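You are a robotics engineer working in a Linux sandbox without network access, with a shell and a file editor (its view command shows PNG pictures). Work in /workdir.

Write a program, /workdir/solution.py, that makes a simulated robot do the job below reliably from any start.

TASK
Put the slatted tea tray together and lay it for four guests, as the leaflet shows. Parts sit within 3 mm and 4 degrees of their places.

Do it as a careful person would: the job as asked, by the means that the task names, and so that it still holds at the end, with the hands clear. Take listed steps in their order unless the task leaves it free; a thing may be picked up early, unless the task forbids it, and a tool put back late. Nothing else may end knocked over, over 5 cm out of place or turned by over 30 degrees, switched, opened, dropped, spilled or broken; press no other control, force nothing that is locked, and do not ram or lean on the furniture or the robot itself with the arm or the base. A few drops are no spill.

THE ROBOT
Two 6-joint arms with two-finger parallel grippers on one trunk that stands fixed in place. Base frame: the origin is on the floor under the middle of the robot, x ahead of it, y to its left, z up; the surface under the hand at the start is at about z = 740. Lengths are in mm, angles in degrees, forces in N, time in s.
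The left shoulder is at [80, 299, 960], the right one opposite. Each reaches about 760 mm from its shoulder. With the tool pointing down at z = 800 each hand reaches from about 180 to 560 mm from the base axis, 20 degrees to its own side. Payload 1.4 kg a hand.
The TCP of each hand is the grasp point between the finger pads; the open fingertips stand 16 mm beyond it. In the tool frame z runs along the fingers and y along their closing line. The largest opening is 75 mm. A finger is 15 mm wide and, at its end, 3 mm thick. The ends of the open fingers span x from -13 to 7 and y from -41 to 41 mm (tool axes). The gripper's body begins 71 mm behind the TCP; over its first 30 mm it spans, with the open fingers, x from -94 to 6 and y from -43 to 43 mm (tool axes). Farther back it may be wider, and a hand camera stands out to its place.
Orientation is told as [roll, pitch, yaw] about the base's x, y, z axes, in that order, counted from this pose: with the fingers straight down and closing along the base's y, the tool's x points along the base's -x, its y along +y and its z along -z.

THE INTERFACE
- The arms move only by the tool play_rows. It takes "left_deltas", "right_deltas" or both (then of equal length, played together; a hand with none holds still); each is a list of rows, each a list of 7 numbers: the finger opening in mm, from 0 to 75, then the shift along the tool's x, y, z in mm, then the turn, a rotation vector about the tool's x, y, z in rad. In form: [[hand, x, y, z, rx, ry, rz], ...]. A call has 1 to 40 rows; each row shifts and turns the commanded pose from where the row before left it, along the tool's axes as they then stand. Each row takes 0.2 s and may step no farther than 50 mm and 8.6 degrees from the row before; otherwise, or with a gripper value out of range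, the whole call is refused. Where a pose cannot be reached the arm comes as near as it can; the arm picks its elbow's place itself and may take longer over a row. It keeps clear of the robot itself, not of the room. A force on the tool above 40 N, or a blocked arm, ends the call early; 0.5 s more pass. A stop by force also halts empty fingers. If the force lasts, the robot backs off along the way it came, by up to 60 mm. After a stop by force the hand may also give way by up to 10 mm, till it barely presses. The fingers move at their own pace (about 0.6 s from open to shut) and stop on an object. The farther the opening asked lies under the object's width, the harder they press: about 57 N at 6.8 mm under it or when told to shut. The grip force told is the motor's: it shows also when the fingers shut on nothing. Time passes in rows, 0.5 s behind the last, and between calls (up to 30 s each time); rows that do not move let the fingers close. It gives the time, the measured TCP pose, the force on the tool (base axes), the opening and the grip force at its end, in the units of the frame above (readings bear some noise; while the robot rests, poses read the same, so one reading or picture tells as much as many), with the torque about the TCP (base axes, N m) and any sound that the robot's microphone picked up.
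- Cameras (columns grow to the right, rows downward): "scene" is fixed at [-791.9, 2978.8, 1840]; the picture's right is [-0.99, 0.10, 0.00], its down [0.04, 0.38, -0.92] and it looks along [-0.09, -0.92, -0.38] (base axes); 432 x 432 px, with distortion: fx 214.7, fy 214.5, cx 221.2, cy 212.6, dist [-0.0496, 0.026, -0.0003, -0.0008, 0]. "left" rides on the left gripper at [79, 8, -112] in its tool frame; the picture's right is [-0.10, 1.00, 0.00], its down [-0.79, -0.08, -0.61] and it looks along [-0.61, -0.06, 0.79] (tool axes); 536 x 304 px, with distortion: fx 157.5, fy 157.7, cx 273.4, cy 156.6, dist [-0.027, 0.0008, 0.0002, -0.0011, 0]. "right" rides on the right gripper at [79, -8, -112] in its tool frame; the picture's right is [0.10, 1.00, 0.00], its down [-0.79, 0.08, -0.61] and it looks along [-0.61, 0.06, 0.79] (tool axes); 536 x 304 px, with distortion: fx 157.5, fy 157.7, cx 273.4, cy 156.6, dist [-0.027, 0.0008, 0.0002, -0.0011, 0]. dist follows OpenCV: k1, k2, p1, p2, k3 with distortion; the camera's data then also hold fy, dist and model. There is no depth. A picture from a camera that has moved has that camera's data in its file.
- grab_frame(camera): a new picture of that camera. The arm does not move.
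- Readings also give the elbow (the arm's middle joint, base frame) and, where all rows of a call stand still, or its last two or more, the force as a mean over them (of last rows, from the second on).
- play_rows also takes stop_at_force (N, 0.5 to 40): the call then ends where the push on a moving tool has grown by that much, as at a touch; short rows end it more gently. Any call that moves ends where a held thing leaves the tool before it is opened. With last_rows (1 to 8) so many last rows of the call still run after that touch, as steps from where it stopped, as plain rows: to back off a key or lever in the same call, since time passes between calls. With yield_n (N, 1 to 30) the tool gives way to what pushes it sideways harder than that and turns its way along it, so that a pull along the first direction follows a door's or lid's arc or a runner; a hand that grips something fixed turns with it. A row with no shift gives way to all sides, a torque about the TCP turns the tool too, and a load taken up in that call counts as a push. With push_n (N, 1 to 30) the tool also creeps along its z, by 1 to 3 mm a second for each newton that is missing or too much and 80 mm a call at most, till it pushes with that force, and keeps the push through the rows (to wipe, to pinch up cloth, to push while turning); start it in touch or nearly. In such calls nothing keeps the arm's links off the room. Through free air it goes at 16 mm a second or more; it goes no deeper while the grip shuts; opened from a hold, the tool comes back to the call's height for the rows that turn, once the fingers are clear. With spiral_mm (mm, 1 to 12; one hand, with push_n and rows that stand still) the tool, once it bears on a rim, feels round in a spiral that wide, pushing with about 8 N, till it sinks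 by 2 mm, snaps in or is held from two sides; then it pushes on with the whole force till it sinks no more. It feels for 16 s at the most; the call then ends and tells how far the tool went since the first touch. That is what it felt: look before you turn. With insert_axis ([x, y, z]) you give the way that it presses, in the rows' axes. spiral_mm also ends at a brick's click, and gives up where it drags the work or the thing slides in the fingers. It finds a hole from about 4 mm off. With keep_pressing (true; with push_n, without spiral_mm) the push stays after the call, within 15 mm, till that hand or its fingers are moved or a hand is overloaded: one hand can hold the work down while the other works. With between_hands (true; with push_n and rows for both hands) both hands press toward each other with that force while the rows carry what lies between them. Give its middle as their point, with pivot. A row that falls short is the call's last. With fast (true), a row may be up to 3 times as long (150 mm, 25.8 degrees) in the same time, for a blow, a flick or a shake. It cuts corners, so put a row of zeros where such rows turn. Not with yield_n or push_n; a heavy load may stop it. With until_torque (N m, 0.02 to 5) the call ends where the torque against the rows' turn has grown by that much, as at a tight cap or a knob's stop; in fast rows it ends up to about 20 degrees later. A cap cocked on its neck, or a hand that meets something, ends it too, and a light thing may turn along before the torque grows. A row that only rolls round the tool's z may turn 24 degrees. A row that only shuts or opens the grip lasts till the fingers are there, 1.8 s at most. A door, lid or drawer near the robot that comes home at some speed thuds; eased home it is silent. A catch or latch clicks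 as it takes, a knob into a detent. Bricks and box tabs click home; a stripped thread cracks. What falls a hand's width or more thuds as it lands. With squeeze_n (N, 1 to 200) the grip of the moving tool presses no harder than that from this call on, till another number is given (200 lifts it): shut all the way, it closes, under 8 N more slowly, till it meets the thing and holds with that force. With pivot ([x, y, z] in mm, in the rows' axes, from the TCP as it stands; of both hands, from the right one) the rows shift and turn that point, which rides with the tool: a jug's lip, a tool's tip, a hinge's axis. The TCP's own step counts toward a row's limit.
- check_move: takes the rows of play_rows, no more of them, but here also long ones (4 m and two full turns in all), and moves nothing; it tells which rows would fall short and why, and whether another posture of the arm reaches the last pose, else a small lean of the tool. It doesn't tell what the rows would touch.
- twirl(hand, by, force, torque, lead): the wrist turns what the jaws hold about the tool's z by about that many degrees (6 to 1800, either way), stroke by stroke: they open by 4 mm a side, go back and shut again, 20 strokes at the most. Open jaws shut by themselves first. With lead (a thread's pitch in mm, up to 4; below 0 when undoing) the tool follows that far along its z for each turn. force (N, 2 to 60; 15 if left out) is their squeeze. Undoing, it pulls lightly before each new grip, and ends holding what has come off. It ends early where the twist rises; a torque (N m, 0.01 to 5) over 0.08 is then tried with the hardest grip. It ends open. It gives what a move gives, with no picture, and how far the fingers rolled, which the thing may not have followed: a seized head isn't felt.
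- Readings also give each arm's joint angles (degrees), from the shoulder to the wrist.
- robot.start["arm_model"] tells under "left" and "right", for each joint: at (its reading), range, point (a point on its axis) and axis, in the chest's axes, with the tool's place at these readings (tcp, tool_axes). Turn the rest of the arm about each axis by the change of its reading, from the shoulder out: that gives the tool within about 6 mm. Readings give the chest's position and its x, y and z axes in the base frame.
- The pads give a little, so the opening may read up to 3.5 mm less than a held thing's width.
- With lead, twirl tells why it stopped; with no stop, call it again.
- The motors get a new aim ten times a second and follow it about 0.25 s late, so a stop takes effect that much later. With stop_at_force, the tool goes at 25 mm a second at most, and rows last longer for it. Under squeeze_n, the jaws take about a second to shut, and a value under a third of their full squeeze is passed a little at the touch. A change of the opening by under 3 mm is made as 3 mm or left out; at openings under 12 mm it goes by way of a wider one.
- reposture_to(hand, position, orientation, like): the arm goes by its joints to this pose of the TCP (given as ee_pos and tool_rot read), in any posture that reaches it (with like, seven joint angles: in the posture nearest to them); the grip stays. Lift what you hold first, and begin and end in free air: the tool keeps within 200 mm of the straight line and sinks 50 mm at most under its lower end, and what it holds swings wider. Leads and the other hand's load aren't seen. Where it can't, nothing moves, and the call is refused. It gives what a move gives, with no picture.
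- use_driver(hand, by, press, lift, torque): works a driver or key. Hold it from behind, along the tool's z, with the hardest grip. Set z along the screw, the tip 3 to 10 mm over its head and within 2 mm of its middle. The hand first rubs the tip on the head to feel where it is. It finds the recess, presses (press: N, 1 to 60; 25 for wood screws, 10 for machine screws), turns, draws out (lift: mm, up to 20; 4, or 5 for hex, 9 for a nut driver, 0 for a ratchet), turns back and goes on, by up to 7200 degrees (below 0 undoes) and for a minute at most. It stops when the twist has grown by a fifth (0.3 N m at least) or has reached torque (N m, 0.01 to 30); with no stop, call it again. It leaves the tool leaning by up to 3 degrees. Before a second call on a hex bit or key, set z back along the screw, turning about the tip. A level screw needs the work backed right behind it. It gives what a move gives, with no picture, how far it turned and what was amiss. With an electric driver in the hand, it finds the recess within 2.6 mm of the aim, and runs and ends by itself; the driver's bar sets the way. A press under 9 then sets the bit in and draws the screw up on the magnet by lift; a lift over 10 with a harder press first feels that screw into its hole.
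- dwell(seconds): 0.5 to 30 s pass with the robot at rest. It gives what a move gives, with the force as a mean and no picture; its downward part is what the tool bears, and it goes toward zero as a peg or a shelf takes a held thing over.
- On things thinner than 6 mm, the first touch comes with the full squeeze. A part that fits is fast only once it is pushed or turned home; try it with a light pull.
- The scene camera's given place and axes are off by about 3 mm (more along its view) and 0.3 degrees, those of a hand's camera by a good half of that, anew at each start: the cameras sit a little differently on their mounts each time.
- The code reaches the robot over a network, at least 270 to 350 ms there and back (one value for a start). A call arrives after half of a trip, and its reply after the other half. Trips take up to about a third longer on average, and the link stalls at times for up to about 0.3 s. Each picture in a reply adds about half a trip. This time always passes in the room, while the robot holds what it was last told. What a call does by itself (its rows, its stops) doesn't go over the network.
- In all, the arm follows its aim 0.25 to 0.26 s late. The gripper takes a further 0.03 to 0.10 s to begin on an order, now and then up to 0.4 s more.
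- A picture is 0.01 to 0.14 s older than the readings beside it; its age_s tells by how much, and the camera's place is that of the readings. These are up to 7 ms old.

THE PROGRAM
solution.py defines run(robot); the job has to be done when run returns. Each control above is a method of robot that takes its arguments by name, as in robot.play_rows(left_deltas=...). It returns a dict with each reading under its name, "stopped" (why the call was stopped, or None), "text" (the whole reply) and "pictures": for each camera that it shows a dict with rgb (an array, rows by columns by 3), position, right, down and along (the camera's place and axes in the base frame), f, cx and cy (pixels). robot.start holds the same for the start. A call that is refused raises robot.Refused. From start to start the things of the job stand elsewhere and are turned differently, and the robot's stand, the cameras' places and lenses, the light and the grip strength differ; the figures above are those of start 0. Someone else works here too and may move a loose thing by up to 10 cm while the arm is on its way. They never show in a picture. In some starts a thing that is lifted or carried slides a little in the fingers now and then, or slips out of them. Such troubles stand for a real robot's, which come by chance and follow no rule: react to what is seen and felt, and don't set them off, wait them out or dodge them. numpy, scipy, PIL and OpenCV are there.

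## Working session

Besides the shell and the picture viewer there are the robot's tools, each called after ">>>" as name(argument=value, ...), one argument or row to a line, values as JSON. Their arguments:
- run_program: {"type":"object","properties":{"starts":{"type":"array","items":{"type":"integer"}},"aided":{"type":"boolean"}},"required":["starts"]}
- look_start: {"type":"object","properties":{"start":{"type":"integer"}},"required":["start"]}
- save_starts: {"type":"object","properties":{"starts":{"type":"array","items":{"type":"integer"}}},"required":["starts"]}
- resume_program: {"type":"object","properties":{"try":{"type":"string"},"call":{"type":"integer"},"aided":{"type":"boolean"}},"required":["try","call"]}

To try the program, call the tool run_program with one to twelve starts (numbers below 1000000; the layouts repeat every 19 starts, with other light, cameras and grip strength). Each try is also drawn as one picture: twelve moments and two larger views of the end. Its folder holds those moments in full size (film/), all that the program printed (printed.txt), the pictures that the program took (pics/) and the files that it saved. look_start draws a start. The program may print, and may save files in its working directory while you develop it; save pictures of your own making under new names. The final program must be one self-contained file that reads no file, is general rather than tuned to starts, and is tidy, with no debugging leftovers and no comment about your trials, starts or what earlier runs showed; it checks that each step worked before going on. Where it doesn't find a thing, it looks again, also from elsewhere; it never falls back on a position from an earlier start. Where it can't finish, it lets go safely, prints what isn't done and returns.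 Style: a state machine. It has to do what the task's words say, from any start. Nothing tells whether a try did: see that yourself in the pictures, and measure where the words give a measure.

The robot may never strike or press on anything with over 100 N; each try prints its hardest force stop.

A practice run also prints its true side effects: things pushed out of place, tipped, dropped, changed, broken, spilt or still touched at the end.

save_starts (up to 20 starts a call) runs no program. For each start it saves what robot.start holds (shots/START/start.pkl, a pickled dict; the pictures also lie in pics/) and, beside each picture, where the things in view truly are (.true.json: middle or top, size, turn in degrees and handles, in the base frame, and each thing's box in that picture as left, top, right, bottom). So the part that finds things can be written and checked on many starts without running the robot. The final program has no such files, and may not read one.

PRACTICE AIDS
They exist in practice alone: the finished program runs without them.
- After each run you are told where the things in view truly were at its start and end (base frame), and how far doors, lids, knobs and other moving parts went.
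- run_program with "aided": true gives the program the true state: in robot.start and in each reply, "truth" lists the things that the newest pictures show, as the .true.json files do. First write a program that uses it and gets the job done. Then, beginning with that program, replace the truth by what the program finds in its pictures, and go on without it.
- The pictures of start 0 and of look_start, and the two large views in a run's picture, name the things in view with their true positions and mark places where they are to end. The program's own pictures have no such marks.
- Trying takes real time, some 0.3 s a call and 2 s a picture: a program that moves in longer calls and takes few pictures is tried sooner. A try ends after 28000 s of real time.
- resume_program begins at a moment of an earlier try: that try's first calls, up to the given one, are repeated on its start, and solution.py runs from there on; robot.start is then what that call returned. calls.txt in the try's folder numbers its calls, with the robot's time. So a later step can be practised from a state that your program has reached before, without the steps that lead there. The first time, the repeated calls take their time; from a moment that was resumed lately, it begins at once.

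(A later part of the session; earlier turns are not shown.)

```bash
cd /workdir && cat src/c_vision.py src/d_arm.py
```

```text
# ------------------------------------------------------------------------------------------------------------ vision

WOOD = np.array([128.0, 112.0, 92.0], np.float32)


def chroma(rgb):
    """Redness (against green) and coolness (blue against red) of each pixel."""
    r, g, b = np.moveaxis(np.log(rgb), -1, 0)
    return r - g + 0.85 * (b - g), b - r


class Picture:
    """A hand camera's picture, with its colours balanced on the table's wood and the gripper masked out."""

    def __init__(self, shot, wood):
        self.focal, self.middle = np.array([shot["f"], shot["fy"]]), np.array([shot["cx"], shot["cy"]])
        self.distortion = np.array(shot["dist"], float)
        rgb = shot["rgb"].astype(np.float32)
        self.size = np.array(rgb.shape[1::-1])
        soft = cv2.GaussianBlur(rgb, (0, 0), 1.0) + 2
        redness, coolness = chroma(soft)
        brown = (np.abs(redness + 0.025) < 0.07) & (np.abs(coolness + 0.4) < 0.27)
        self.wood = np.median(soft[brown], 0) if brown.sum() > 1500 else wood
        self.rgb = cv2.GaussianBlur(rgb, (0, 0), 0.6) * (WOOD / self.wood)
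        redness, coolness = chroma(soft / self.wood)
        self.light = soft[..., 1] / self.wood[1]
        self.colours = {"red": (redness > 0.09) & (coolness < 0.45),
                        "yellow": (redness < -0.07) & (coolness < 0.2) & (self.light > 0.9),
                        "green": (redness < -0.15) & (coolness > 0.22),
                        "grey": (np.abs(redness) < 0.09) & (coolness > 0.25),
                        "wood": (np.abs(redness) < 0.06) & (np.abs(coolness) < 0.2) & (self.light > 0.45)}
        self.blind = np.zeros(rgb.shape[:2], np.uint8)

    def project(self, Q):
        xy = Q[..., :2] / np.maximum(Q[..., 2:], 1.0)
        k1, k2, p1, p2, k3 = self.distortion
        x, y = xy[..., 0], xy[..., 1]
        r2 = np.minimum(x * x + y * y, 8)
        bend = np.stack([2 * p1 * x * y + p2 * (r2 + 2 * x * x), p1 * (r2 + 2 * y * y) + 2 * p2 * x * y], -1)
        return (xy * (1 + r2 * (k1 + r2 * (k2 + r2 * k3)))[..., None] + bend) * self.focal + self.middle

    def rays(self, pixels):
        rays = np.c_[(pixels - self.middle) / self.focal, np.ones(len(pixels))] * 100
        for _ in range(6):
            rays[:, :2] += (pixels - self.project(rays)) / self.focal * 100
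        return unit(rays)

    def paint(self, image, Q, value):
        """Fill the convex hull of points, given in the camera's axes."""
        Q = Q[Q[:, 2] > 10]
        if len(Q) > 2:
            corners = np.clip(self.project(Q), -3000, 3000).round().astype(np.int32)
            cv2.fillConvexPoly(image, cv2.convexHull(corners), value)

    def mask(self, solids):
        for solid in solids:
            for a, b in zip(solid, solid[1:]):
                self.paint(self.blind, np.vstack([a, b]), 1)
        self.blind = cv2.dilate(self.blind, np.ones((7, 7), np.uint8))

    def lookup(self, image, pixels):
        at = np.clip(pixels.round(), 0, self.size - 1).astype(int)
        return image[at[..., 1], at[..., 0]]

    def shows(self, Q):
        pixels = self.project(Q)
        inside = (Q[:, 2] > 20) & (pixels > 3).all(1) & (pixels < self.size - 4).all(1)
        return inside & (self.lookup(self.blind, pixels) == 0)

    def steps(self, pixels, normals, contrast, reach):
        """The three likeliest colour steps along each normal: their offsets and their heights."""
        offsets = np.arange(-reach - 1, reach + 1.01, 0.5)
        across = pixels[:, None] + offsets[:, None] * normals[:, None]
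        along = normals[:, None, ::-1] * (1, -1)
        colours = sum(cv2.remap(self.rgb, (across + k * along).astype(np.float32), None, cv2.INTER_CUBIC,
                                borderMode=cv2.BORDER_REPLICATE) for k in (-1, 0, 1)) / 3
        profile = (colours * contrast[:, None]).sum(2)
        fall = profile[:, :-2] - profile[:, 2:]
        before, here, after = fall[:, :-2], fall[:, 1:-1], fall[:, 2:]
        height = np.where((here >= before) & (here > after) & (here > 2.5), here, 0)
        place = offsets[2:-2] + 0.25 * (before - after) / np.minimum(before - 2 * here + after, -1e-6)
        best = np.argsort(-np.sqrt(height) / (1 + (offsets[2:-2] / reach) ** 2), axis=1)[:, :3]
        return np.take_along_axis(place * (height > 0), best, 1), np.take_along_axis(height, best, 1)


class Sighting:
    """A shape at a pose in the camera's axes, and how well the picture bears it out."""

    def __init__(self, shape, seen):
        self.shape, self.seen, self.fitted = shape, seen, seen
        self.eye = inverse(seen)[:3, 3]
        self.edges = shape.outline(self.eye)

    def trace(self, picture, others):
        """Keep the edges in view, and find how they move in the picture when the shape moves."""
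        E = self.edges
        Q = apply(self.seen, E[:, POINT])
        keep = picture.shows(Q)
        if not isinstance(self.shape, Gripper):
            keep &= ~hidden(self.shape, E[:, POINT], self.eye, -0.7)
        for shape, back in others:
            if keep.any():
                keep[keep] = ~hidden(shape, apply(back, Q[keep]), back[:3, 3], 1.5)
            if self.shape is FRAME and shape is SLAT:
                keep &= shape.distance(apply(back, Q)) > 3.5
        self.share = keep.mean()
        self.edges, Q = E[keep], Q[keep]
        E = self.edges
        self.pixels = picture.project(Q)
        slope = np.stack([picture.project(Q + 0.01 * axis) - self.pixels for axis in self.seen[:3, :3].T], -1) * 100
        along, outward = (slope @ E[:, TANGENT, None])[..., 0], (slope @ E[:, OUTWARD, None])[..., 0]
        self.normals = unit(along[:, ::-1] * (1, -1))
        self.normals *= np.where((self.normals * outward).sum(1) < 0, -1, 1)[:, None]
        self.flow = np.concatenate([slope, np.radians(np.cross(E[:, None, POINT], slope))], -1)
        self.jacobian = (self.normals[:, None] @ self.flow)[:, 0]
        self.weight = np.minimum(1, 1.3 * length(along))

    def judge(self, picture, offset, weight, found):
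        """Sum the edges up into what they say about the pose, and into the share that agrees in the worst direction."""
        J = self.jacobian
        self.information, self.pull = J.T @ (J * weight[:, None]), J.T @ (weight * offset)
        self.amount = self.weight.sum()
        planar = J[:, [0, 1, 5]] * (1, 1, 60 / max(self.shape.half)) if hasattr(self.shape, "half") else J[:, :3]
        whole, agreeing = (planar.T @ (planar * w[:, None]) + 0.3 * np.eye(3) for w in (self.weight, self.weight * found))
        self.support = np.linalg.eigvals(np.linalg.solve(whole, agreeing)).real.min()
        self.agreement = (self.weight * found).sum() / (self.amount + 1e-6)
        colour = picture.colours[COLOUR[self.shape.contrast]]
        border = (self.edges[:, CONTRAST] == self.shape.contrast).all(1)
        inside, outside = (picture.lookup(colour, (self.pixels + d * self.normals)[border]) for d in (-2.5, 3))
        self.inside, self.outside = (a.sum() / (len(a) + 1e-6) for a in (inside, outside))

    @property
    def good(self):
        return self.amount > 6 and self.support > 0.33 and self.agreement > 0.5


def rough_alignment(picture, sightings, covariance):
    """The likely motion that best lays the outlines round patches of their own colour."""
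    root = np.linalg.cholesky(covariance + 1e-6 * np.eye(len(covariance)))
    rng, probes = np.random.default_rng(0), []
    stride = 1 + sum(len(s.pixels) for s in sightings) // 250
    for i, s in enumerate(sightings):
        image = cv2.blur(picture.colours[COLOUR[s.shape.contrast]].astype(np.float32), (5, 5))
        probes.append((image, s.pixels[::stride], s.normals[::stride], s.flow[::stride] @ root[6 * i:6 * i + 6]))
    flow = np.vstack([p[3].reshape(-1, len(root)) for p in probes])
    axes = np.linalg.svd(flow, full_matrices=False)[2][:6].T
    best = np.zeros((1, axes.shape[1]))
    for count, spread in ((1500, 1.0), (600, 0.3), (400, 0.12)):
        tries = np.vstack([best, best[rng.integers(len(best), size=count)] + spread * rng.normal(size=(count, best.shape[1]))])
        score = -0.6 * (tries ** 2).sum(1)
        for image, pixels, normals, flow in probes:
            moved = pixels + np.moveaxis(flow @ axes @ tries.T, -1, 0)
            score += (picture.lookup(image, moved - 2.5 * normals) - picture.lookup(image, moved + 2.5 * normals)).sum(1)
        best = tries[np.argsort(-score)[:12]]
    return root @ axes @ best[0]


def align(picture, guesses, covariance, others=()):
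    """Fit outlines to a picture. Guesses and others are (shape, pose in the camera's axes); others only hide things."""
    n = len(guesses)
    x = np.zeros(6 * n)

    def traced():
        sightings = [Sighting(shape, seen @ nudge(x[6 * i:6 * i + 6])) for i, (shape, seen) in enumerate(guesses)]
        backs = [(s.shape, inverse(s.seen)) for s in sightings] + [(shape, inverse(seen)) for shape, seen in others]
        for i, s in enumerate(sightings):
            s.trace(picture, backs[:i] + backs[i + 1:])
        return sightings, np.concatenate([np.full(len(s.pixels), i) for i, s in enumerate(sightings)])

    sightings, owner = traced()
    if len(owner) < 6:
        for s in sightings:
            s.judge(picture, *np.zeros((3, len(s.pixels))))
        return sightings
    blocks = covariance.reshape(n, 6, n, 6)[np.arange(n), :, np.arange(n)]
    doubt = np.concatenate([np.sqrt(((s.jacobian @ b) * s.jacobian).sum(1)) for s, b in zip(sightings, blocks)])
    if np.median(doubt) > 3:
        x = rough_alignment(picture, sightings, covariance)
        sightings, owner = traced()
    for stage, width in enumerate((np.clip(np.percentile(doubt, 90), 1.5, 3.5), 1.2)):
        if stage:
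            sightings, owner = traced()
        if not len(owner):
            break
        J, pixels, normals, density = (np.concatenate([getattr(s, a) for s in sightings])
                                       for a in ("jacobian", "pixels", "normals", "weight"))
        contrast = np.vstack([s.edges[:, CONTRAST] for s in sightings])
        places, heights = picture.steps(pixels, normals, contrast, round(2.5 * width))
        trust = (heights / (heights + 5)) ** 2 * np.sqrt(heights / (heights.max(1, keepdims=True) + 1e-6))
        full = np.zeros((len(J), n, 6))
        full[np.arange(len(J)), owner] = J
        full, start = full.reshape(len(J), -1), x.copy()
        for blur in np.geomspace(width, 0.7, 9):
            miss = places - (full @ (x - start))[:, None]
            likely = trust / (1 + (miss / blur) ** 2 / 3) ** 3
            offset = (likely * places).sum(1) / (likely.sum(1) + 1e-9)
            weight = density * likely.sum(1) / (likely.sum(1) + 0.15) / blur ** 2
            information = full.T @ (full * weight[:, None])
            x = covariance @ np.linalg.solve(np.eye(6 * n) + information @ covariance,
                                             full.T @ (weight * offset) + information @ start)
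    for i, s in enumerate(sightings):
        if not len(owner):
            s.judge(picture, *np.zeros((3, 0)))
            continue
        own = owner == i
        found = ((np.abs(miss[own]) < 0.8 + 0.4 * length(J[own, :3])[:, None]) & (heights[own] > 3)).any(1)
        s.judge(picture, offset[own], weight[own], found)
        s.fitted = s.seen @ nudge((x - start)[6 * i:6 * i + 6])
    return sightings


# -------------------------------------------------------------------------------------------------------------- arms

UPPER_ARM, FOREARM, WRIST, ELBOW_BEND = 264.0, 252.24, 74.2, 13.72
TOOL, DOWN = np.array([44.0, 0.0, 166.1]), np.diag([-1.0, 1.0, -1.0])
LOWEST, HIGHEST = np.array([-148, -88, 2, -88, 2, -118.0]), np.array([173, 118, 175, 88, 178, 118.0])
WIDE_OPEN = 75.0
FRICTION = np.array([0.25, 0.75, 0.4, 0.35, 0.35, 0.4])

# Spread of an arm's errors: joint offsets, sag, slack in the gears, the tool's offset, and what wanders with the posture.
ARM_ERRORS = np.r_[[1.2] * 6, [0.4] * 3, [0.15] * 6, [5] * 3, [3] * 3, [1.5] * 3, [0.4] * 3]
OFFSET, WANDER = slice(15, 21), slice(21, 27)


class Trouble(Exception):
    """A step did not go as planned."""


def from_reading(position, angles):
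    return pose(position, Rotation.from_euler("xyz", angles, degrees=True).as_matrix() @ DOWN)


class Hand:
    """One arm. Its pose is where the tool truly is, as far as the pictures have told."""

    def __init__(self, robot, side):
        self.robot, self.side, self.sign = robot, side, 1 if side == "left" else -1
        self.shoulder = np.array([60.0, 300.0 * self.sign, 960.0])
        self.gripper, self.wood = Gripper(self.sign), WOOD
        self.errors, self.slack, self.travelled = np.zeros(len(ARM_ERRORS)), np.zeros(6), 0.0
        self.bias, self.friction = np.zeros(6), FRICTION.copy()
        self.read(robot.start)
        self.aim, self.command, self.opening = self.forward(self.q), self.q, WIDE_OPEN
        shot = robot.start["pictures"][side]
        axes = Rotation.from_matrix(np.c_[shot["right"], shot["down"], shot["along"]]).as_matrix()
        self.mount = inverse(self.forward(self.q)) @ pose(shot["position"], axes)
        self.mount_doubt = np.diag([2.0, 2.0, 2.0, 0.1, 0.1, 0.1]) ** 2

    # ---- kinematics

    def forward(self, q):
        q, s = np.moveaxis(np.asarray(q, float), -1, 0), self.sign
        a, b = np.radians(q[1]), np.radians(q[1] + q[2] - ELBOW_BEND)
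        swing = turn(2, -s * q[0])
        pitch = swing @ turn(1, q[1] + q[2] + q[3] - 180)
        R = pitch @ turn(0, s * (q[4] - 90)) @ turn(2, s * q[5]) @ DOWN
        out, up = 20 + UPPER_ARM * np.sin(a) + FOREARM * np.sin(b), UPPER_ARM * np.cos(a) + FOREARM * np.cos(b)
        wrist = self.shoulder + swing[..., 0] * out[..., None] + UP * up[..., None] - WRIST * pitch[..., 2]
        return pose(wrist + R @ TOOL, R)

    def backward(self, T):
        """Joint angles for a pose, or for the nearest one if it is too far, and their margin to the arm's limits."""
        s, R = self.sign, T[..., :3, :3]
        W = T[..., :3, 3] - R @ TOOL - self.shoulder
        swing = np.degrees(np.arctan2(W[..., 1], W[..., 0]))
        M = turn(2, -swing) @ R @ DOWN
        pitch, roll = np.arctan2(M[..., 0, 2], M[..., 2, 2]), -np.arcsin(np.clip(M[..., 1, 2], -1, 1))
        out, up = length(W[..., :2]) + WRIST * np.sin(pitch) - 20, W[..., 2] + WRIST * np.cos(pitch)
        span = np.hypot(out, up)
        bend = np.arccos(np.clip((span ** 2 - UPPER_ARM ** 2 - FOREARM ** 2) / (2 * UPPER_ARM * FOREARM), -1, 0.99))
        lift = np.arctan2(out, up) - np.arctan2(FOREARM * np.sin(bend), UPPER_ARM + FOREARM * np.cos(bend))
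        lift, bend, pitch, roll, spin = np.degrees([lift, bend, pitch, roll, np.arctan2(M[..., 1, 0], M[..., 1, 1])])
        q = np.stack([-s * swing, lift, bend + ELBOW_BEND, pitch + 180 - lift - bend - ELBOW_BEND, 90 + s * roll, s * spin], -1)
        limits = np.minimum(q - LOWEST, HIGHEST - q).min(-1)
        return q, np.minimum(np.minimum(UPPER_ARM + FOREARM - span, limits), (length(W[..., :2]) - 90) / 3)

    def joint_errors(self, q):
        """How the true joint angles differ from the read ones, per unit of each error."""
        hand = -0.4 * np.sin(np.radians(q[..., 1] + q[..., 2] + q[..., 3] - 180))
        elbow = hand + np.sin(np.radians(q[..., 1] + q[..., 2] - ELBOW_BEND))
        load = np.stack([elbow + 1.5 * np.sin(np.radians(q[..., 1])) - 1.5, elbow - 1, hand], -1)
        table = np.zeros(q.shape + (15,))
        table[..., :6], table[..., 9:] = np.eye(6), np.diag(self.slack)
        table[..., [1, 2, 3], [6, 7, 8]] = load
        return table

    def offset(self):
        return nudge(self.errors[OFFSET] + self.errors[WANDER])

    def pose_at(self, q):
        return self.forward(q + self.joint_errors(q) @ self.errors[:15]) @ self.offset()

    def joints_for(self, T):
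        """The readings at which the tool truly has this pose, and the margin to the arm's limits."""
        true, margin = self.backward(T @ inverse(self.offset()))
        q = true - self.joint_errors(true) @ self.errors[:15]
        q = true - self.joint_errors(q) @ self.errors[:15]
        return q, np.minimum(margin, self.backward(self.forward(q))[1])

    @property
    def pose(self):
        return self.pose_at(self.q)

    @property
    def camera(self):
        return self.pose @ self.mount

    def sensitivity(self):
        """How the tool moves, in its own axes, per unit of each error."""
        here = self.pose
        joints = np.array([difference(here, T) for T in self.pose_at(self.q + 0.01 * np.eye(6))]).T * 100
        return np.hstack([joints @ self.joint_errors(self.q), np.eye(6), np.eye(6)])

    # ---- motion

    def read(self, reply):
        self.q = self.backward(from_reading(reply[self.side + "_ee_pos"], reply[self.side + "_tool_rot"]))[0]
        self.width, self.force = reply[self.side + "_grip_width"], np.array(reply[self.side + "_force"])

    def passed(self, waypoints):
        """Follow the slack in the gears along the joint angles that the arm went through."""
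        for step in np.diff(waypoints, axis=0):
            self.slack = np.clip(self.slack + step / 0.15, -1, 1)
            self.travelled += length(step)

    def anchor(self):
        """Make the commanded pose known again by sending the arm to the pose that it reads."""
        T, before = self.forward(self.q), self.q
        position, angles = T[:3, 3].round(1), Rotation.from_matrix(T[:3, :3] @ DOWN).as_euler("xyz", degrees=True).round(1)
        try:
            self.read(self.robot.reposture_to(hand=self.side, position=position.tolist(), orientation=angles.tolist(),
                                              like=np.insert(self.q, 2, 0).tolist()))
        except self.robot.Refused:
            pass
        self.aim, self.command = from_reading(position, angles), before
        self.passed([before, self.q])

    def rows(self, commands):
        """Rows that lead through joint commands, rounded as the robot rounds them."""
        for T in self.forward(commands):
            step = difference(self.aim, T)
            for left in range(int(max(length(step[:3]) / 45, length(step[3:]) / 8)) + 1, 0, -1):
                step = difference(self.aim, T) / left
                shift, twist = step[:3].round(1), np.radians(step[3:]).round(3)
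                self.aim = self.aim @ nudge(np.r_[shift, np.degrees(twist)])
                yield [float(self.opening), *shift.tolist(), *twist.tolist()]

    def play(self, commands, **options):
        """Play joint commands; a stop loses the commanded pose."""
        rows = list(self.rows(commands))
        self.command = commands[-1]
        for first in range(0, len(rows), 40):
            try:
                reply = self.robot.play_rows(**{self.side + "_deltas": rows[first:first + 40]}, **options)
                self.read(reply)
                stopped = reply["stopped"]
            except self.robot.Refused as refusal:
                stopped = refusal
            if stopped:
                self.anchor()
                raise Trouble(f"the {self.side} arm was stopped: {stopped}")

    def follow(self, waypoints, speed=150.0, learn=True):
        """Go through joint readings, leading each joint by what it lags behind in its direction of travel."""
        way = np.vstack([self.q, waypoints])
        poses = self.forward(way)
        steps = np.array([difference(a, b) for a, b in zip(poses, poses[1:])])
        time = np.r_[0, np.cumsum(np.maximum(length(steps[:, :3]) / speed, length(steps[:, 3:]) / min(speed / 4, 30)) + 1e-6)]
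        ticks = np.linspace(0, time[-1], int(time[-1] / 0.2) + 2)
        way = np.stack([np.interp(ticks, time, joint) for joint in way.T], -1)
        commands, direction, mark, lag = [], np.zeros(6), way[0], self.q - self.command
        for q in way[1:]:
            moving = np.abs(q - mark) > 0.05
            direction, mark = np.where(moving, np.sign(q - mark), direction), np.where(moving, q, mark)
            lag = np.where(direction == 0, lag, self.bias - direction * self.friction)
            commands.append(q - lag)
        self.play(commands + commands[-1:])
        self.passed([*way[:-1], self.q])
        if learn:
            surprise = (self.q - way[-1]).clip(-1, 1) * (direction != 0)
            self.bias += np.where(np.abs(way - way[0]).max(0) > 5, 0.5, 0.4) * surprise
            self.friction = (self.friction - 0.2 * surprise * direction).clip(0.4 * FRICTION, 1.8 * FRICTION)

    def shift(self, T, speed=50.0, learn=True):
        """Move the tool straight to a pose near by."""
        here = self.pose
        step = difference(here, T)
        self.follow([self.joints_for(here @ nudge(step * share))[0] for share in (0.25, 0.5, 0.75, 1)], speed, learn)

    def rise(self, height, speed=70.0):
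        self.shift(raised(self.pose, height), speed)

    def fingers(self, opening, **options):
        self.opening = opening
        self.play([self.command] * 3, **options)

    def picture(self, shot=None):
        """Take a picture; while the fingers are wide open, their outline tells where the camera sits."""
        picture = Picture(shot or self.robot.grab_frame(camera=self.side)["pictures"][self.side], self.wood)
        self.wood = picture.wood
        if self.width > WIDE_OPEN - 0.7 and self.mount_doubt[0, 0] > 0.015:
            guess = inverse(self.mount)
            sighting, = align(picture, [(self.gripper, guess)], self.mount_doubt + np.diag([1, 1, 1, 0, 0, 0]))
            if sighting.agreement > 0.6:
                doubt = np.linalg.inv(sighting.information) + np.diag([0.2, 0.2, 0.2, 0.1, 0.1, 0.1]) ** 2
                gain = self.mount_doubt @ np.linalg.inv(self.mount_doubt + doubt)
                self.mount = inverse(guess @ nudge(gain @ difference(guess, sighting.fitted)))
                self.mount_doubt -= gain @ self.mount_doubt
        picture.mask([apply(inverse(self.mount), solid) for solid in self.gripper.solids(self.width)[:4]])
        return picture
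```

```bash
cd /workdir && cat src/e_world.py src/z_dev.py
```

```text
# ------------------------------------------------------------------------------------------------------------- world

SEATED = np.array([0, 0, 0.2, 0.15, 0.15, 0])
LOOSE = np.array([6, 6, 2.5, 4, 4, 6.0])
MAP_CORNER, MAP_SIZE, CELL = np.array([0.0, -1100.0]), np.array([1100, 2200]), 10


def cells_under(points, size):
    return tuple(np.moveaxis(((points[..., :2] - MAP_CORNER) / size).astype(int).clip(0, MAP_SIZE // size - 1), -1, 0))


def carry_over(T):
    """Turns a small motion of a frame into that of a frame which sits at T in it."""
    back = T[:3, :3].T
    return np.block([[back, -np.radians(back @ np.cross(np.eye(3), T[:3, 3]))], [np.zeros((3, 3)), back]])


class Part:
    """A part lies on the table (no parent), sits on another part, or is in a hand."""

    def __init__(self, shape, slot):
        self.shape, self.slot = shape, slot
        self.parent, self.local = None, None
        self.hits = self.misses = 0
        self.in_view = False

    @property
    def pose(self):
        return self.local if self.parent is None else self.parent.pose @ self.local

    @property
    def lost(self):
        return self.local is None or self.misses > 0


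class World:
    """A Kalman filter over the arms' errors and the parts' poses, and a map of where the table is bare."""

    def __init__(self, hands):
        n = len(ARM_ERRORS)
        self.hands = hands
        for i, hand in enumerate(hands):
            hand.slot, hand.parent = slice(n * i, n * i + n), None
        shapes = [shape for shape in SHAPES for _ in range(shape.count)]
        self.parts = [Part(shape, slice(2 * n + 6 * i, 2 * n + 6 * i + 6)) for i, shape in enumerate(shapes)]
        self.covariance = np.diag(np.r_[ARM_ERRORS, ARM_ERRORS, np.zeros(6 * len(shapes))] ** 2)
        self.frame = self.parts[0]
        cells = (np.moveaxis(np.indices(MAP_SIZE // CELL), 0, -1) + 0.5) * CELL + MAP_CORNER
        self.cells = np.dstack([cells, np.full(cells.shape[:2], TABLE)])
        self.bare, self.white = np.zeros((2, *cells.shape[:2]), int)
        self.occupied = np.zeros(cells.shape[:2], bool)

    def of(self, shape):
        return [part for part in self.parts if part.shape is shape]

    def known(self):
        return [part for part in self.parts if part.local is not None]

    # ---- the filter

    def motion(self, thing):
        """How a part or a hand moves, in its own axes, per unit of the filter's state."""
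        J = np.zeros((6, len(self.covariance)))
        if isinstance(thing, Hand):
            J[:, thing.slot] = thing.sensitivity()
        elif thing is not None:
            J = carry_over(thing.local) @ self.motion(thing.parent)
            J[:, thing.slot] += np.eye(6)
        return J

    def relative_motion(self, parts, hand):
        back, own = inverse(hand.pose), self.motion(hand)
        return np.vstack([self.motion(part) - carry_over(back @ part.pose) @ own for part in parts])

    def blur(self, part, spread):
        self.covariance[part.slot, part.slot] += np.diag(np.broadcast_to(spread, 6) ** 2.0)

    def forget(self, part, axes, spread):
        rows = np.arange(part.slot.start, part.slot.stop)[axes]
        self.covariance[rows, :] = self.covariance[:, rows] = 0
        self.covariance[rows, rows] = np.square(spread)

    def attach(self, part, parent):
        """Let a part move with another parent from now on."""
        local = part.pose if parent is None else inverse(parent.pose) @ part.pose
        change = np.eye(len(self.covariance))
        change[part.slot] = self.motion(part) - carry_over(local) @ self.motion(parent)
        self.covariance = change @ self.covariance @ change.T
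        part.parent, part.local = parent, local

    def seat(self, part, height):
        """Take it that a part stands upright at this height over its parent."""
        part.local = flat(*part.local[:2, 3], height, heading(part.local))
        self.forget(part, [2, 3, 4], SEATED[2:5])

    def age(self, hand):
        """An arm's wandering error fades and renews itself as the arm moves."""
        if hand.travelled:
            kept, rows = np.exp(-0.03 - hand.travelled / 40), np.arange(hand.slot.start, hand.slot.stop)[WANDER]
            self.covariance[rows, :] *= kept
            self.covariance[:, rows] *= kept
            self.covariance[rows, rows] += (1 - kept ** 2) * ARM_ERRORS[WANDER] ** 2
            hand.errors[WANDER] *= kept
            hand.travelled = 0.0

    def absorb(self, hand, pairs):
        """Update the filter by sightings of parts."""
        parts, n = [part for part, _ in pairs], 6 * len(pairs)
        information, pull = np.zeros((n, n)), np.zeros(n)
        for i, (part, s) in enumerate(pairs):
            ray, own = np.r_[s.eye, 0, 0, 0], slice(6 * i, 6 * i + 6)
            bias = np.diag(np.r_[[length(s.eye) / 900] * 3, [min(1.0, 20 / max(part.shape.half))] * 3] ** 2)
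            damping = np.linalg.inv(np.eye(6) + s.information @ (bias + np.outer(ray, ray) * part.shape.scale_doubt ** 2))
            information[own, own], pull[own] = damping @ s.information, damping @ s.pull
        x = np.zeros(len(self.covariance))
        for _ in range(3):
            A, back = self.relative_motion(parts, hand), inverse(hand.camera)
            miss = np.concatenate([difference(s.seen, back @ part.pose) for part, s in pairs])
            gain = self.covariance @ A.T @ np.linalg.inv(np.eye(n) + information @ A @ self.covariance @ A.T)
            step = gain @ (pull + information @ (A @ x - miss)) - x
            x += step
            for other in self.hands:
                other.errors += step[other.slot]
            for part in self.known():
                part.local = part.local @ nudge(step[part.slot])
        self.covariance -= gain @ information @ A @ self.covariance
        self.covariance = (self.covariance + self.covariance.T) / 2

    # ---- looking

    def look(self, hand, shot=None):
        """Take a picture, follow the known parts in it, and search it for the lost ones."""
        picture = hand.picture(shot)
        self.age(hand)
        for part in self.known():
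            part.in_view = False
            self.blur(part, (0.3, 0.3, 0.3, 0.5, 0.5, 0.5) if part.parent is hand else (0.04, 0.04, 0, 0, 0, 0.03))
        self.track(hand, picture)
        for shapes in ((SLAT, PAN, FRAME), (TEAPOT, PITCHER, SIEVE, CUP, LID)):
            self.search(hand, picture, shapes)
        self.map_table(hand, picture)
        return picture

    def scene(self, hand, but=()):
        back = inverse(hand.camera)
        return [(part.shape, back @ part.pose) for part in self.known() if part not in but and not part.lost]

    def fit(self, hand, picture, parts, extra=0.0):
        A, back = self.relative_motion(parts, hand), inverse(hand.camera)
        covariance = A @ self.covariance @ A.T + np.diag(np.resize(SEATED * 2 + 0.25 + extra, len(A)) ** 2)
        return align(picture, [(part.shape, back @ part.pose) for part in parts], covariance, self.scene(hand, parts))

    def track(self, hand, picture):
        back = inverse(hand.camera)
        middles = {part: (back @ part.pose)[:3, 3] for part in self.known()}
        parts = [part for part, at in middles.items() if length(at) < 330 + 5 * max(part.shape.half) and length(at) < 750
                 and at[2] > 0.3 * length(at) - max(part.shape.half)]
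        if not parts:
            return
        pairs = list(zip(parts, self.fit(hand, picture, parts)))
        good = [(part, s) for part, s in pairs if s.good and (not part.lost or s.share > 0.3)]
        if good:
            self.absorb(hand, good)
        for part, s in pairs:
            if (part, s) not in good and s.amount > 10 and s.share > 0.25:
                s, = self.fit(hand, picture, [part], LOOSE)
                if s.good and s.support > 0.5 and s.agreement > 0.7 and (s.share > 0.45 or part.parent is hand):
                    self.blur(part, LOOSE)
                    self.absorb(hand, [(part, s)])
                    good.append((part, s))
                elif s.share > 0.4 and s.amount > 14 and part.parent is not hand:
                    part.misses += 1
        for part, s in good:
            part.hits, part.misses, part.in_view, part.sighting = part.hits + 1, 0, True, s

    def expected(self, hand, picture):
        """For each colour, the pixels that the parts which are not lost account for."""
        masks = {colour: np.zeros_like(picture.blind) for colour in picture.colours}
        for shape, seen in self.scene(hand):
            if shape is FRAME:
                solid = np.vstack([rectangle(*FRAME.half, z, DARK, 0, 20)[:, POINT] for z in (0, FRAME.height)])
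            else:
                solid = np.vstack([shape.skin[::7], shape.skin[::7] * (1, 1, 0)])
            for colour, mask in masks.items():
                if colour in (COLOUR[shape.contrast], "wood") or shape is SLAT:
                    picture.paint(mask, apply(seen, solid), int(shape is not SLAT or colour in ("yellow", "wood")))
        return {colour: cv2.dilate(mask, np.ones((7, 7), np.uint8)) > 0 for colour, mask in masks.items()}

    def guesses(self, hand, picture, shape, patches):
        """Poses at which a shape might make the patches of its colour; an oblong's y axis points away from the robot."""
        camera = hand.camera
        _, labels, stats, _ = cv2.connectedComponentsWithStats(patches)
        for label in np.flatnonzero(stats[1:, cv2.CC_STAT_AREA] > 25) + 1:
            patch = (labels == label).astype(np.uint8)
            rays = picture.rays(cv2.findContours(patch, cv2.RETR_EXTERNAL, cv2.CHAIN_APPROX_NONE)[0][0][:, 0]) @ camera[:3, :3].T
            if rays[:, 2].max() > -0.2:
                continue
            for level in self.levels(shape, camera[:3, 3], rays.mean(0)):
                ground = camera[:3, 3] + rays * (level + shape.waist - camera[2, 3]) / rays[:, 2:]
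                (x, y), sides, angle = cv2.minAreaRect(ground[:, :2].astype(np.float32))
                short, long = np.array(sorted(sides)) / 2 / sorted(shape.half)
                if not (0.45 < long < 2.6 and 0.5 < short < 2.0) or length(np.array([x, y]) - camera[:2, 3]) > 620:
                    continue
                if shape.period == 180:
                    yaws = [(angle + 90 * ((sides[0] > sides[1]) != (shape.half[0] > shape.half[1]))) % 180 - 180]
                else:
                    yaws = np.arange(0, 360, 30) if shape.period else [0.0]
                    depth = cv2.distanceTransform(np.pad(patch, 1), cv2.DIST_L2, 5)[1:-1, 1:-1]
                    ray = camera[:3, :3] @ picture.rays(np.argwhere(depth > 0.8 * depth.max()).mean(0)[None, ::-1])[0]
                    x, y, _ = camera[:3, 3] + ray * (level + shape.waist - camera[2, 3]) / ray[2]
                yield [flat(x, y, level, yaw) for yaw in yaws]

    def levels(self, shape, eye, ray):
        """The heights at which a part seen along this ray may stand."""
        if shape is not FRAME and self.frame.local is not None:
            spot = apply(inverse(self.frame.pose), (eye + ray * (TABLE + FRAME.height + shape.waist - eye[2]) / ray[2])[None])[0]
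            if (np.abs(spot[:2]) < np.array(FRAME.half) + 10).all():
                return TABLE, TABLE + FRAME.floor + 1, TABLE + FRAME.ledge_top, TABLE + FRAME.height
        return TABLE,

    def search(self, hand, picture, shapes):
        shapes = [shape for shape in shapes if any(part.lost and part.parent is not hand for part in self.of(shape))]
        if not shapes:
            return
        expected, back, others, found = self.expected(hand, picture), inverse(hand.camera), self.scene(hand), []
        own = self.motion(hand)
        for shape in shapes:
            colour = COLOUR[shape.contrast]
            patches = (picture.colours[colour] & ~expected[colour] & (picture.blind == 0)).astype(np.uint8)
            patches = cv2.morphologyEx(cv2.morphologyEx(patches, cv2.MORPH_CLOSE, np.ones((2, 2))), cv2.MORPH_OPEN, np.ones((3, 3)))
            for guesses in self.guesses(hand, picture, shape, patches):
                A = carry_over(inverse(hand.pose) @ guesses[0]) @ own
                doubt = np.sqrt(np.diag(A @ self.covariance @ A.T)).clip(0, 15)
                spread = np.diag(np.r_[9, 9, doubt[2] + 0.5, doubt[3:5] + 0.3, 4 if shape.period == 180 else 12] ** 2)
                tries = [align(picture, [(shape, back @ guess)], spread, others)[0] for guess in guesses]
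                s = max(tries, key=lambda s: s.agreement * s.amount ** 0.1)
                if s.good and s.share > 0.55 and s.agreement > 0.72 and s.inside > 0.55 and s.outside < 0.35:
                    found.append((s, guesses[0][2, 3]))
        pairs = []
        for s, level in sorted(found, key=lambda f: -f[0].agreement):
            at = hand.camera @ s.fitted
            gaps = {part: length(part.pose[:2, 3] - at[:2, 3]) for part in self.known()}
            free = [part for part in self.of(s.shape) if part.lost and part.parent is not hand]
            if not free or any(gap < 25 and not part.lost and part.shape.period != 180 or gap < 20 and not part.lost
                               and part.shape is s.shape for part, gap in gaps.items()):
                continue
            part = min(free, key=lambda p: gaps.get(p, 150))
            part.parent, part.local = None, flat(*at[:2, 3], level, heading(at))
            self.forget(part, np.arange(6), SEATED + (60, 60, 0, 0, 0, 15) if level == TABLE else LOOSE * (10, 10, 2, 1, 1, 2))
            part.hits, part.misses, part.in_view, part.sighting = 1, 0, True, s
            pairs.append((part, s))
        if pairs:
            self.absorb(hand, pairs)

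    def map_table(self, hand, picture):
        """Count, for each cell of the table, how often it showed bare wood or something white and unknown."""
        for part in self.known():
            if part.in_view and part.hits > 1 and part.parent is None:
                self.occupied[cells_under(apply(part.pose, part.shape.skin[::9]), CELL)] = True
        if sum(part.in_view for part in self.known()) < 3:
            return
        Q = apply(inverse(hand.camera), self.cells.reshape(-1, 3))
        pixels = picture.project(Q)
        clear = picture.shows(Q) & (length(Q) < min(800, 3.3 * (hand.camera[2, 3] - TABLE)))
        clear &= ~picture.lookup(self.expected(hand, picture)["wood"], pixels)
        wood = cv2.erode(cv2.medianBlur(picture.colours["wood"].astype(np.uint8), 5), np.ones((3, 3))) > 0
        self.bare += (clear & picture.lookup(wood, pixels)).reshape(self.bare.shape)
        self.white += (clear & picture.lookup(picture.colours["grey"] & (picture.light > 1.2), pixels)).reshape(self.bare.shape)

    def leaflet(self):
        """The cells that the leaflet may stand on or lean over: behind the frame, white, and never seen bare."""
        if self.frame.local is None:
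            return np.zeros(self.bare.shape, np.uint8)
        behind = apply(inverse(self.frame.pose), self.cells)[..., 1] > 200
        white = cv2.morphologyEx((behind & (self.white > self.bare)).astype(np.uint8), cv2.MORPH_OPEN, np.ones((3, 3)))
        return cv2.dilate(cv2.morphologyEx(white, cv2.MORPH_CLOSE, np.ones((7, 7))), np.ones((3, 3)))

    def work_area(self):
        """The cells of bare table among the places where parts have been seen."""
        hull = np.zeros(self.bare.shape, np.uint8)
        cv2.fillConvexPoly(hull, cv2.convexHull(np.argwhere(self.occupied)[:, ::-1].astype(np.int32)), 1)
        bare = cv2.morphologyEx(((self.bare > self.white) | self.occupied).astype(np.uint8), cv2.MORPH_CLOSE, np.ones((3, 3)))
        return (cv2.dilate(hull, np.ones((7, 7))) & bare) > 0


# ---- dev hooks
import pickle, time as _time, traceback
np.set_printoptions(linewidth=220, suppress=True, precision=1)
_NAME={'clay teapot':TEAPOT,'clay teapot lid':LID,'tasting cup':CUP,'tea pitcher':PITCHER,'tea sieve':SIEVE,'slat':SLAT,'drip pan':PAN,'tea tray frame':FRAME}
class _Rec:
    def __init__(s,robot): s.r=robot;s.Refused=robot.Refused;s.start=robot.start;s.log=[];s.n=0;s.truth=robot.start.get('truth');s.t=0
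    def __getattr__(s,name):
        def call(**k):
            try: o=getattr(s.r,name)(**k)
            except s.Refused as e: s.log.append((name,k,str(e)));print('   REFUSED',name,e);raise
            s.n+=1;s.t=o.get('time',s.t)
            if name=='grab_frame': s.truth=o.get('truth')
            s.log.append((name,k,{a:({c:{x:y for x,y in p.items() if x!='rgb'} for c,p in b.items()} if a=='pictures' else b) for a,b in o.items()}))
            extra=[l for l in o['text'].split('\n') if not l.startswith(('time','left_','right_','chest')) and 'joints allow' not in l] if name!='grab_frame' else []
            if extra: print('   TEXT',s.n,extra)
            return o
        return call
def _truth_of(rec,part,ref=None):
    ts=[t for t in rec.truth or [] if _NAME.get(t['name']) is part.shape]
    if not ts or part.local is None: return None
    t=min(ts,key=lambda t:length(np.array(t['centre'][:2])-part.pose[:2,3]))
    return t if length(np.array(t['centre'][:2])-part.pose[:2,3])<35 else None
def _rel(rec,job):
    p,st=job.part,job.stop
    if p is None or st is None or p.local is None: return ''
    off=inverse(st.pose)@p.pose;s=''
    if length(off[:2,3])<30:
        s=f" est {off[:3,3]} yaw {wrap(heading(off),p.shape.period or 1e-9):.1f} lean {lean(off):.1f}"
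        t,b=_truth_of(rec,p),st.base and _truth_of(rec,st.base)
        if t and b:
            by=b['yaw']+(180 if st.base.shape is FRAME and abs(wrap(b['yaw']-heading(st.base.pose)))>90 else 0)
            o=inverse(flat(*b['centre'][:2],b['centre'][2]-st.base.shape.height/2,by)@st.place)@flat(*t['centre'][:2],t['centre'][2]-p.shape.height/2,t['yaw'])
            s+=f" TRUE {o[:3,3]} yaw {wrap(heading(o),p.shape.period or 1e-9):.1f} tilt {t.get('tilt')}"
    if job.hand and job.grip is not None and p.parent is not job.hand:
        d=difference(job.hand.pose,job.grasp_pose()) if job.grip<len(GRIPS[p.shape].poses) else None
        if d is not None and length(d[:3])<120 and job._state in('reach','grasp'): s+=f" grasp {d}"
    if p.parent is job.hand and job.grip<len(GRIPS[p.shape].poses): s+=f" inhand {difference(GRIPS[p.shape].poses[job.grip],inverse(p.local))}"
    return s
def run(robot):
    rec=_Rec(robot);job=Job(rec);job._state='';looks=[];look=job.world.look
    def logged(hand,shot=None):
        t0=_time.time();pic=look(hand,shot);W=job.world;p=job.part
        looks.append(dict(n=0 if shot else rec.n,side=hand.side,state=job._state,cam=hand.camera,mount=hand.mount,width=hand.width,truth=rec.truth,parts=[(q.shape.name,q.pose,q.in_view,q.lost) for q in W.known()]))
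        sg=getattr(p,'sighting',None)
        print(f"   {looks[-1]['n']:4d} {hand.side[0]} see {sum(q.in_view for q in W.parts):2d}{'F' if W.frame.in_view else ' '}",'' if p is None else f"{'P%.2f'%sg.agreement if p.in_view else '--'}",[q.shape.name for q in W.known() if q.lost] or '',_rel(rec,job))
        return pic
    job.world.look=logged
    for name in 'survey choose search reach grasp carry put_aside set_down let_go check inspect finish recover give_up feel_in'.split():
        def wrapped(f=getattr(job,name),name=name):
            job._state=name;info=''
            if name=='reach':
                G=GRIPS[job.part.shape].poses[job.grip];info=f"{job.goal.name} {job.hand.side} at {job.part.pose[:3,3]} tilt {180-lean(G):.0f} to {job.stop.name} {job.stop.pose[:2,3]}"
            if name in('carry','check'): info=f'width {job.hand.width}'
            if name not in('choose','let_go'): print(f'{rec.t:6.0f}s {name} {info}')
            return f()
        wrapped.__name__=name;setattr(job,name,wrapped)
    try: job.run()
    except Exception: print(traceback.format_exc())
    finally:
        pickle.dump(dict(log=rec.log,looks=looks,start={k:v for k,v in robot.start.items() if k!='pictures'},bare=job.world.bare,white=job.world.white),open('log.pkl','wb'))
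        print('SUMMARY',f'troubles {job.troubles}',[(g.name,g.tries) for g in job.goals if g.tries!=1],'undone',[g.name for g in job.goals if not g.done])
```

```bash
cd /workdir && cat src/f_planner.py
```

```text
# ----------------------------------------------------------------------------------------------------------- planner

GRID = 2
FINGERTIP = 16.0
TILTS = (-30, -20, -10, 0, 10, 20, 30, 38, 45, 50)
ALL_ROUND = np.arange(0, 360, 15)
STAGING_COST = 30.0
LEAFLET_HEIGHT = 270.0
TRUNK = ((168, 400, 895), (130, 380, 1030))


class Grips:
    """The ways to hold a shape, as tool poses in its axes; those of one kind differ only by the shape's symmetry.

    The pads touch the shape at the height `contact`, `depth` above the fingertips. Lifted by `entry` they are clear of it.
    """

    def __init__(self, shape, width, opening, contact, depth, squeeze, headings, offsets=(0,)):
        self.width, self.opening, self.release, self.squeeze = width, opening, width + (2 if shape is SLAT else 9), squeeze
        self.entry = shape.height - contact + depth + 7
        yaw, tilt, offset = (grid.ravel() for grid in np.meshgrid(headings, TILTS, offsets))
        dip = np.maximum(0, depth * np.cos(np.radians(tilt)) + 5.5 * np.abs(np.sin(np.radians(tilt))) - depth)
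        poses = flat(0, 0, contact + dip, yaw) @ flat(offset, 0, 0) @ pose(R=turn(1, -tilt) @ DOWN) @ flat(0, 0, depth - FINGERTIP)
        cloud = np.vstack([Gripper(sign).cloud(width + 9) for sign in (-1, 1)])
        fits = np.array([shape.distance(apply(T, cloud)).min() > 2 for T in poses])
        self.poses, self.cost = poses[fits], (0.35 * np.abs(tilt) + 0.008 * tilt ** 2 + 0.25 * np.abs(offset))[fits]
        kinds = np.c_[yaw % (shape.period or 1), tilt, offset][fits]
        self.kind = np.unique(kinds, axis=0, return_inverse=True)[1].ravel()

    def best_of_kind(self, costs):
        best = np.full(self.kind.max() + 1, np.inf)
        np.minimum.at(best, self.kind, costs)
        return best[self.kind]


GRIPS = {PAN: Grips(PAN, 6, 30, 17, 8, 45, (0, 180)),
         SLAT: Grips(SLAT, 30, 46, 10, 6, 40, (90, 270), (-50, -25, 0, 25, 50)),
         TEAPOT: Grips(TEAPOT, 57, 75, 20, 10, 25, ALL_ROUND[np.abs(wrap(ALL_ROUND, 180)) < 50]),
         PITCHER: Grips(PITCHER, 56, 75, 22, 10, 25, ALL_ROUND[np.abs(wrap(ALL_ROUND, 180)) < 65]),
         SIEVE: Grips(SIEVE, 58, 75, 24.5, 8, 15, ALL_ROUND),
         LID: Grips(LID, 12, 34, 23.5, 6, 18, ALL_ROUND),
         CUP: Grips(CUP, 47.5, 75, 30.5, 11, 16, ALL_ROUND)}


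def sole(shape):
    """A sparse grid over the shape's footprint."""
    return np.unique(((shape.skin / 8).round() * 8).clip(shape.skin.min(0), shape.skin.max(0)) * (1, 1, 0), axis=0)


def symmetries(shape):
    return flat(0, 0, 0, np.arange(0, 360, shape.period or 10))


class Planner:
    """Chooses grips and routes over a height map of the table, from which the part in question is left out."""

    def __init__(self, world, part=None):
        self.world, self.part = world, part
        top = np.full(MAP_SIZE // GRID, TABLE, np.float32)
        for other in world.known():
            if other is not part and (part is None or other.parent is not part) and not isinstance(other.parent, Hand):
                skin = apply(other.pose, other.shape.skin)
                np.maximum.at(top, cells_under(skin, GRID), skin[:, 2])
        fixed = cv2.resize(world.leaflet() * np.float32(LEAFLET_HEIGHT), top.shape[::-1], interpolation=cv2.INTER_NEAREST) + TABLE
        for x, y, z in TRUNK:
            rows, columns = cells_under(np.array([(x, -y), (x, y)]), GRID)
            fixed[:rows[0], columns[0]:columns[1]] = z
        self.tops = {margin: np.maximum(fixed, cv2.dilate(top, cv2.getStructuringElement(cv2.MORPH_ELLIPSE, (margin + 1,) * 2)))
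                     for margin in (0, 4, 10, 20)}

    def depths(self, points, *margins):
        """How deep the points reach under the things on the table, when these are grown sideways by each margin."""
        cells = cells_under(points, GRID)
        return [(self.tops[margin][cells] - points[..., 2]).max(-1) for margin in margins]

    def reach_costs(self, hand, tools):
        margin = np.minimum(hand.joints_for(tools)[1], hand.joints_for(raised(tools, GRIPS[self.part.shape].entry + 15))[1] + 3)
        return np.where(margin > 6, 0.6 * np.maximum(0, 22 - margin), np.inf)

    def costs(self, hand, tools, opening):
        """What speaks against each tool pose: the arm's limits, and things close to the gripper."""
        costs = self.reach_costs(hand, tools)
        near = np.flatnonzero(costs < np.inf)
        cloud = hand.gripper.cloud(opening)
        tips, body = (apply(tools[near], cloud[which]) for which in (cloud[:, 2] > -12, cloud[:, 2] <= -12))
        if self.part.shape is SLAT and opening < GRIPS[SLAT].opening:
            tips[..., 2] += 10
        (touch, close, loose), (hit, beside) = self.depths(tips, 0, 4, 10), self.depths(body, 10, 20)
        costs[near] += np.where((touch > 0) | (hit > -3), np.inf, 25 * (close > 0) + 6 * (loose > 0) + 12 * (hit > -10) + 5 * (beside > -10))
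        return costs

    def pick_opening(self):
        grips = GRIPS[self.part.shape]
        in_pocket = self.part.shape is SLAT and TABLE + FRAME.ledge_top - 8 < self.part.pose[2, 3] < TABLE + FRAME.height - 3
        return grips.release + 1 if in_pocket else grips.opening

    def pick_costs(self, hand, at, opening):
        grips = GRIPS[self.part.shape]
        return self.costs(hand, at @ grips.poses, opening) + grips.cost

    def place_costs(self, hand, at):
        """For each grip, the cost of the best way to set the part down at a pose with it."""
        grips = GRIPS[self.part.shape]
        return grips.best_of_kind(self.costs(hand, at @ grips.poses, grips.release))

    def plan(self, target, banned=()):
        """Returns cost, hand, grip and, unless the part can go straight to the target, a pose on the way to leave it at."""
        grips, hands, best = GRIPS[self.part.shape], self.world.hands, (np.inf, None, None, None)
        picks = {hand: self.pick_costs(hand, upright(self.part.pose), self.pick_opening()) for hand in hands}
        for hand, grip in banned:
            picks[hand][grip] += 60
        places = {hand: self.place_costs(hand, target) for hand in hands} if target is not None else {}
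        for hand in places:
            costs = picks[hand] + places[hand] + grips.cost
            best = min(best, (costs.min(), hand, costs.argmin(), None), key=lambda plan: plan[0])
        for hand in hands:
            onward = min([(costs + 2 * grips.cost).min() for costs in places.values()], default=0)
            if picks[hand].min() + STAGING_COST + onward < best[0]:
                best = min(best, self.staging(hand, picks[hand], places), key=lambda plan: plan[0])
        return best

    def free_spots(self):
        """Poses at which the part would stand on bare table, well clear of the others."""
        shape, world = self.part.shape, self.world
        x, y, z = world.cells[::3, ::3][world.work_area()[::3, ::3]].T
        spots = flat(x[:, None], y[:, None], z[:, None], np.arange(0, shape.period or 1, 30)).reshape(-1, 4, 4)
        footprint = apply(spots, sole(shape)[::1 + len(sole(shape)) // 100])
        return spots[(self.depths(footprint, 20)[0] < 1) & world.work_area()[cells_under(footprint, CELL)].all(-1)]

    def staging(self, hand, picks, places):
        """The best plan that leaves the part on the table, from where some hand can take it on to the target."""
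        grips, spots, best = GRIPS[self.part.shape], self.free_spots(), (np.inf, None, None, None)
        if not len(spots):
            return best
        rough = np.full(len(spots), np.inf)
        for k in np.argsort(picks)[:6]:
            tools = spots[:, None] @ grips.poses[grips.kind == grips.kind[k]][::1 if self.part.shape.period else 3]
            rough = np.minimum(rough, picks[k] + self.reach_costs(hand, tools).min(1))
        onward = np.full(len(spots), np.inf if places else 0)
        for other, costs in places.items():
            costs = costs + 2 * grips.cost
            for k in np.argsort(costs + 0.01 * np.cos(np.arange(len(costs))))[:6]:
                onward = np.minimum(onward, costs[k] + self.reach_costs(other, spots @ grips.poses[k]))
        rough += onward + 0.02 * length(spots[:, :2, 3] - self.part.pose[:2, 3])
        for tried, i in enumerate(np.argsort(rough)[:200]):
            if rough[i] + STAGING_COST > best[0] or tried > 25 and best[0] < np.inf:
                break
            there = picks + self.place_costs(hand, spots[i])
            onward = min([(self.pick_costs(other, spots[i], grips.opening) + costs + grips.cost).min()
                          for other, costs in places.items()], default=0)
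            best = min(best, (there.min() + onward + STAGING_COST, hand, there.argmin(), spots[i]), key=lambda plan: plan[0])
        return best

    def turn_for(self, hand, target):
        """The turn of the held part, among those that look alike, with which it is best set down; None if there is none."""
        turns = symmetries(self.part.shape)
        tools = target @ turns @ inverse(self.part.local)
        costs = self.costs(hand, tools, GRIPS[self.part.shape].release) + 0.02 * np.abs(hand.joints_for(tools)[0][:, 5])
        return turns[costs.argmin()] if costs.min() < np.inf else None

    def viewpoint(self, hand, point, height, spin=0.0):
        """The tool pose from which the camera best sees a point from about this height; None if there is none."""
        towards = np.degrees(np.arctan2(*(point - hand.shoulder)[1::-1]))
        tilt, swerve, rise = (grid.ravel() for grid in np.meshgrid(np.arange(-20, 51, 10), (-30, 0, 30), (0, 40, 80)))
        R = turn(2, towards + spin + swerve) @ turn(1, -tilt) @ DOWN
        ray = R @ unit(np.array([-0.3, 0, 1]))
        tools = pose(point + ray * ((height + rise) / ray[:, 2])[:, None] - R @ hand.mount[:3, 3], R)
        clear = self.depths(apply(tools, hand.gripper.cloud(WIDE_OPEN)), 20)[0] < -20
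        costs = np.where(clear & (hand.joints_for(tools)[1] > 6), np.abs(tilt) + np.abs(swerve) + 0.5 * rise, np.inf)
        return tools[costs.argmin()] if costs.min() < np.inf else None

    def route(self, hand, target):
        """Joint readings that lead to a tool pose: up, across as low as is safe, and down."""
        points = hand.gripper.cloud(hand.opening or hand.width)
        if self.part is not None and self.part.parent is hand:
            points = np.vstack([points, apply(self.part.local, sole(self.part.shape))])
        end, best = hand.joints_for(target)[0], (np.inf, None)
        share = np.linspace(0, 1, 3 + int(np.abs(end - hand.q).max() / 1.5 + length(target[:3, 3] - hand.pose[:3, 3]) / 30))
        direct = hand.pose_at(hand.q + share[:, None] * (end - hand.q))
        inward = unit((hand.shoulder - direct[:, :3, 3]) * (1, 1, 0)) * np.sin(np.pi * share)[:, None]
        for bow in (0, 50, -50, 110):
            base, lift = pose(bow * inward) @ direct, np.zeros(len(share))
            for _ in range(4):
                way, margin = hand.joints_for(raised(base, lift))
                lacking = self.depths(apply(hand.pose_at(way), points), 20)[0] + 18
                if lacking.max() < 3:
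                    break
                lift = np.maximum(lift, lift + lacking)
                lift = np.minimum(np.maximum.accumulate(lift), np.maximum.accumulate(lift[::-1])[::-1])
            cost = lift.max() + 0.5 * abs(bow) + 1000 * (np.minimum(way - LOWEST, HIGHEST - way).min() < 1.5)
            if lacking.max() < 12 and cost < best[0]:
                up, down = (hand.joints_for(raised(base[i], lift[i] * np.linspace(0, 1, 5)))[0] for i in (0, -1))
                best = cost, np.vstack([up[1:], way, down[::-1]])
        if best[0] >= 1000:
            raise Trouble("there is no clear way")
        return best[1]
```

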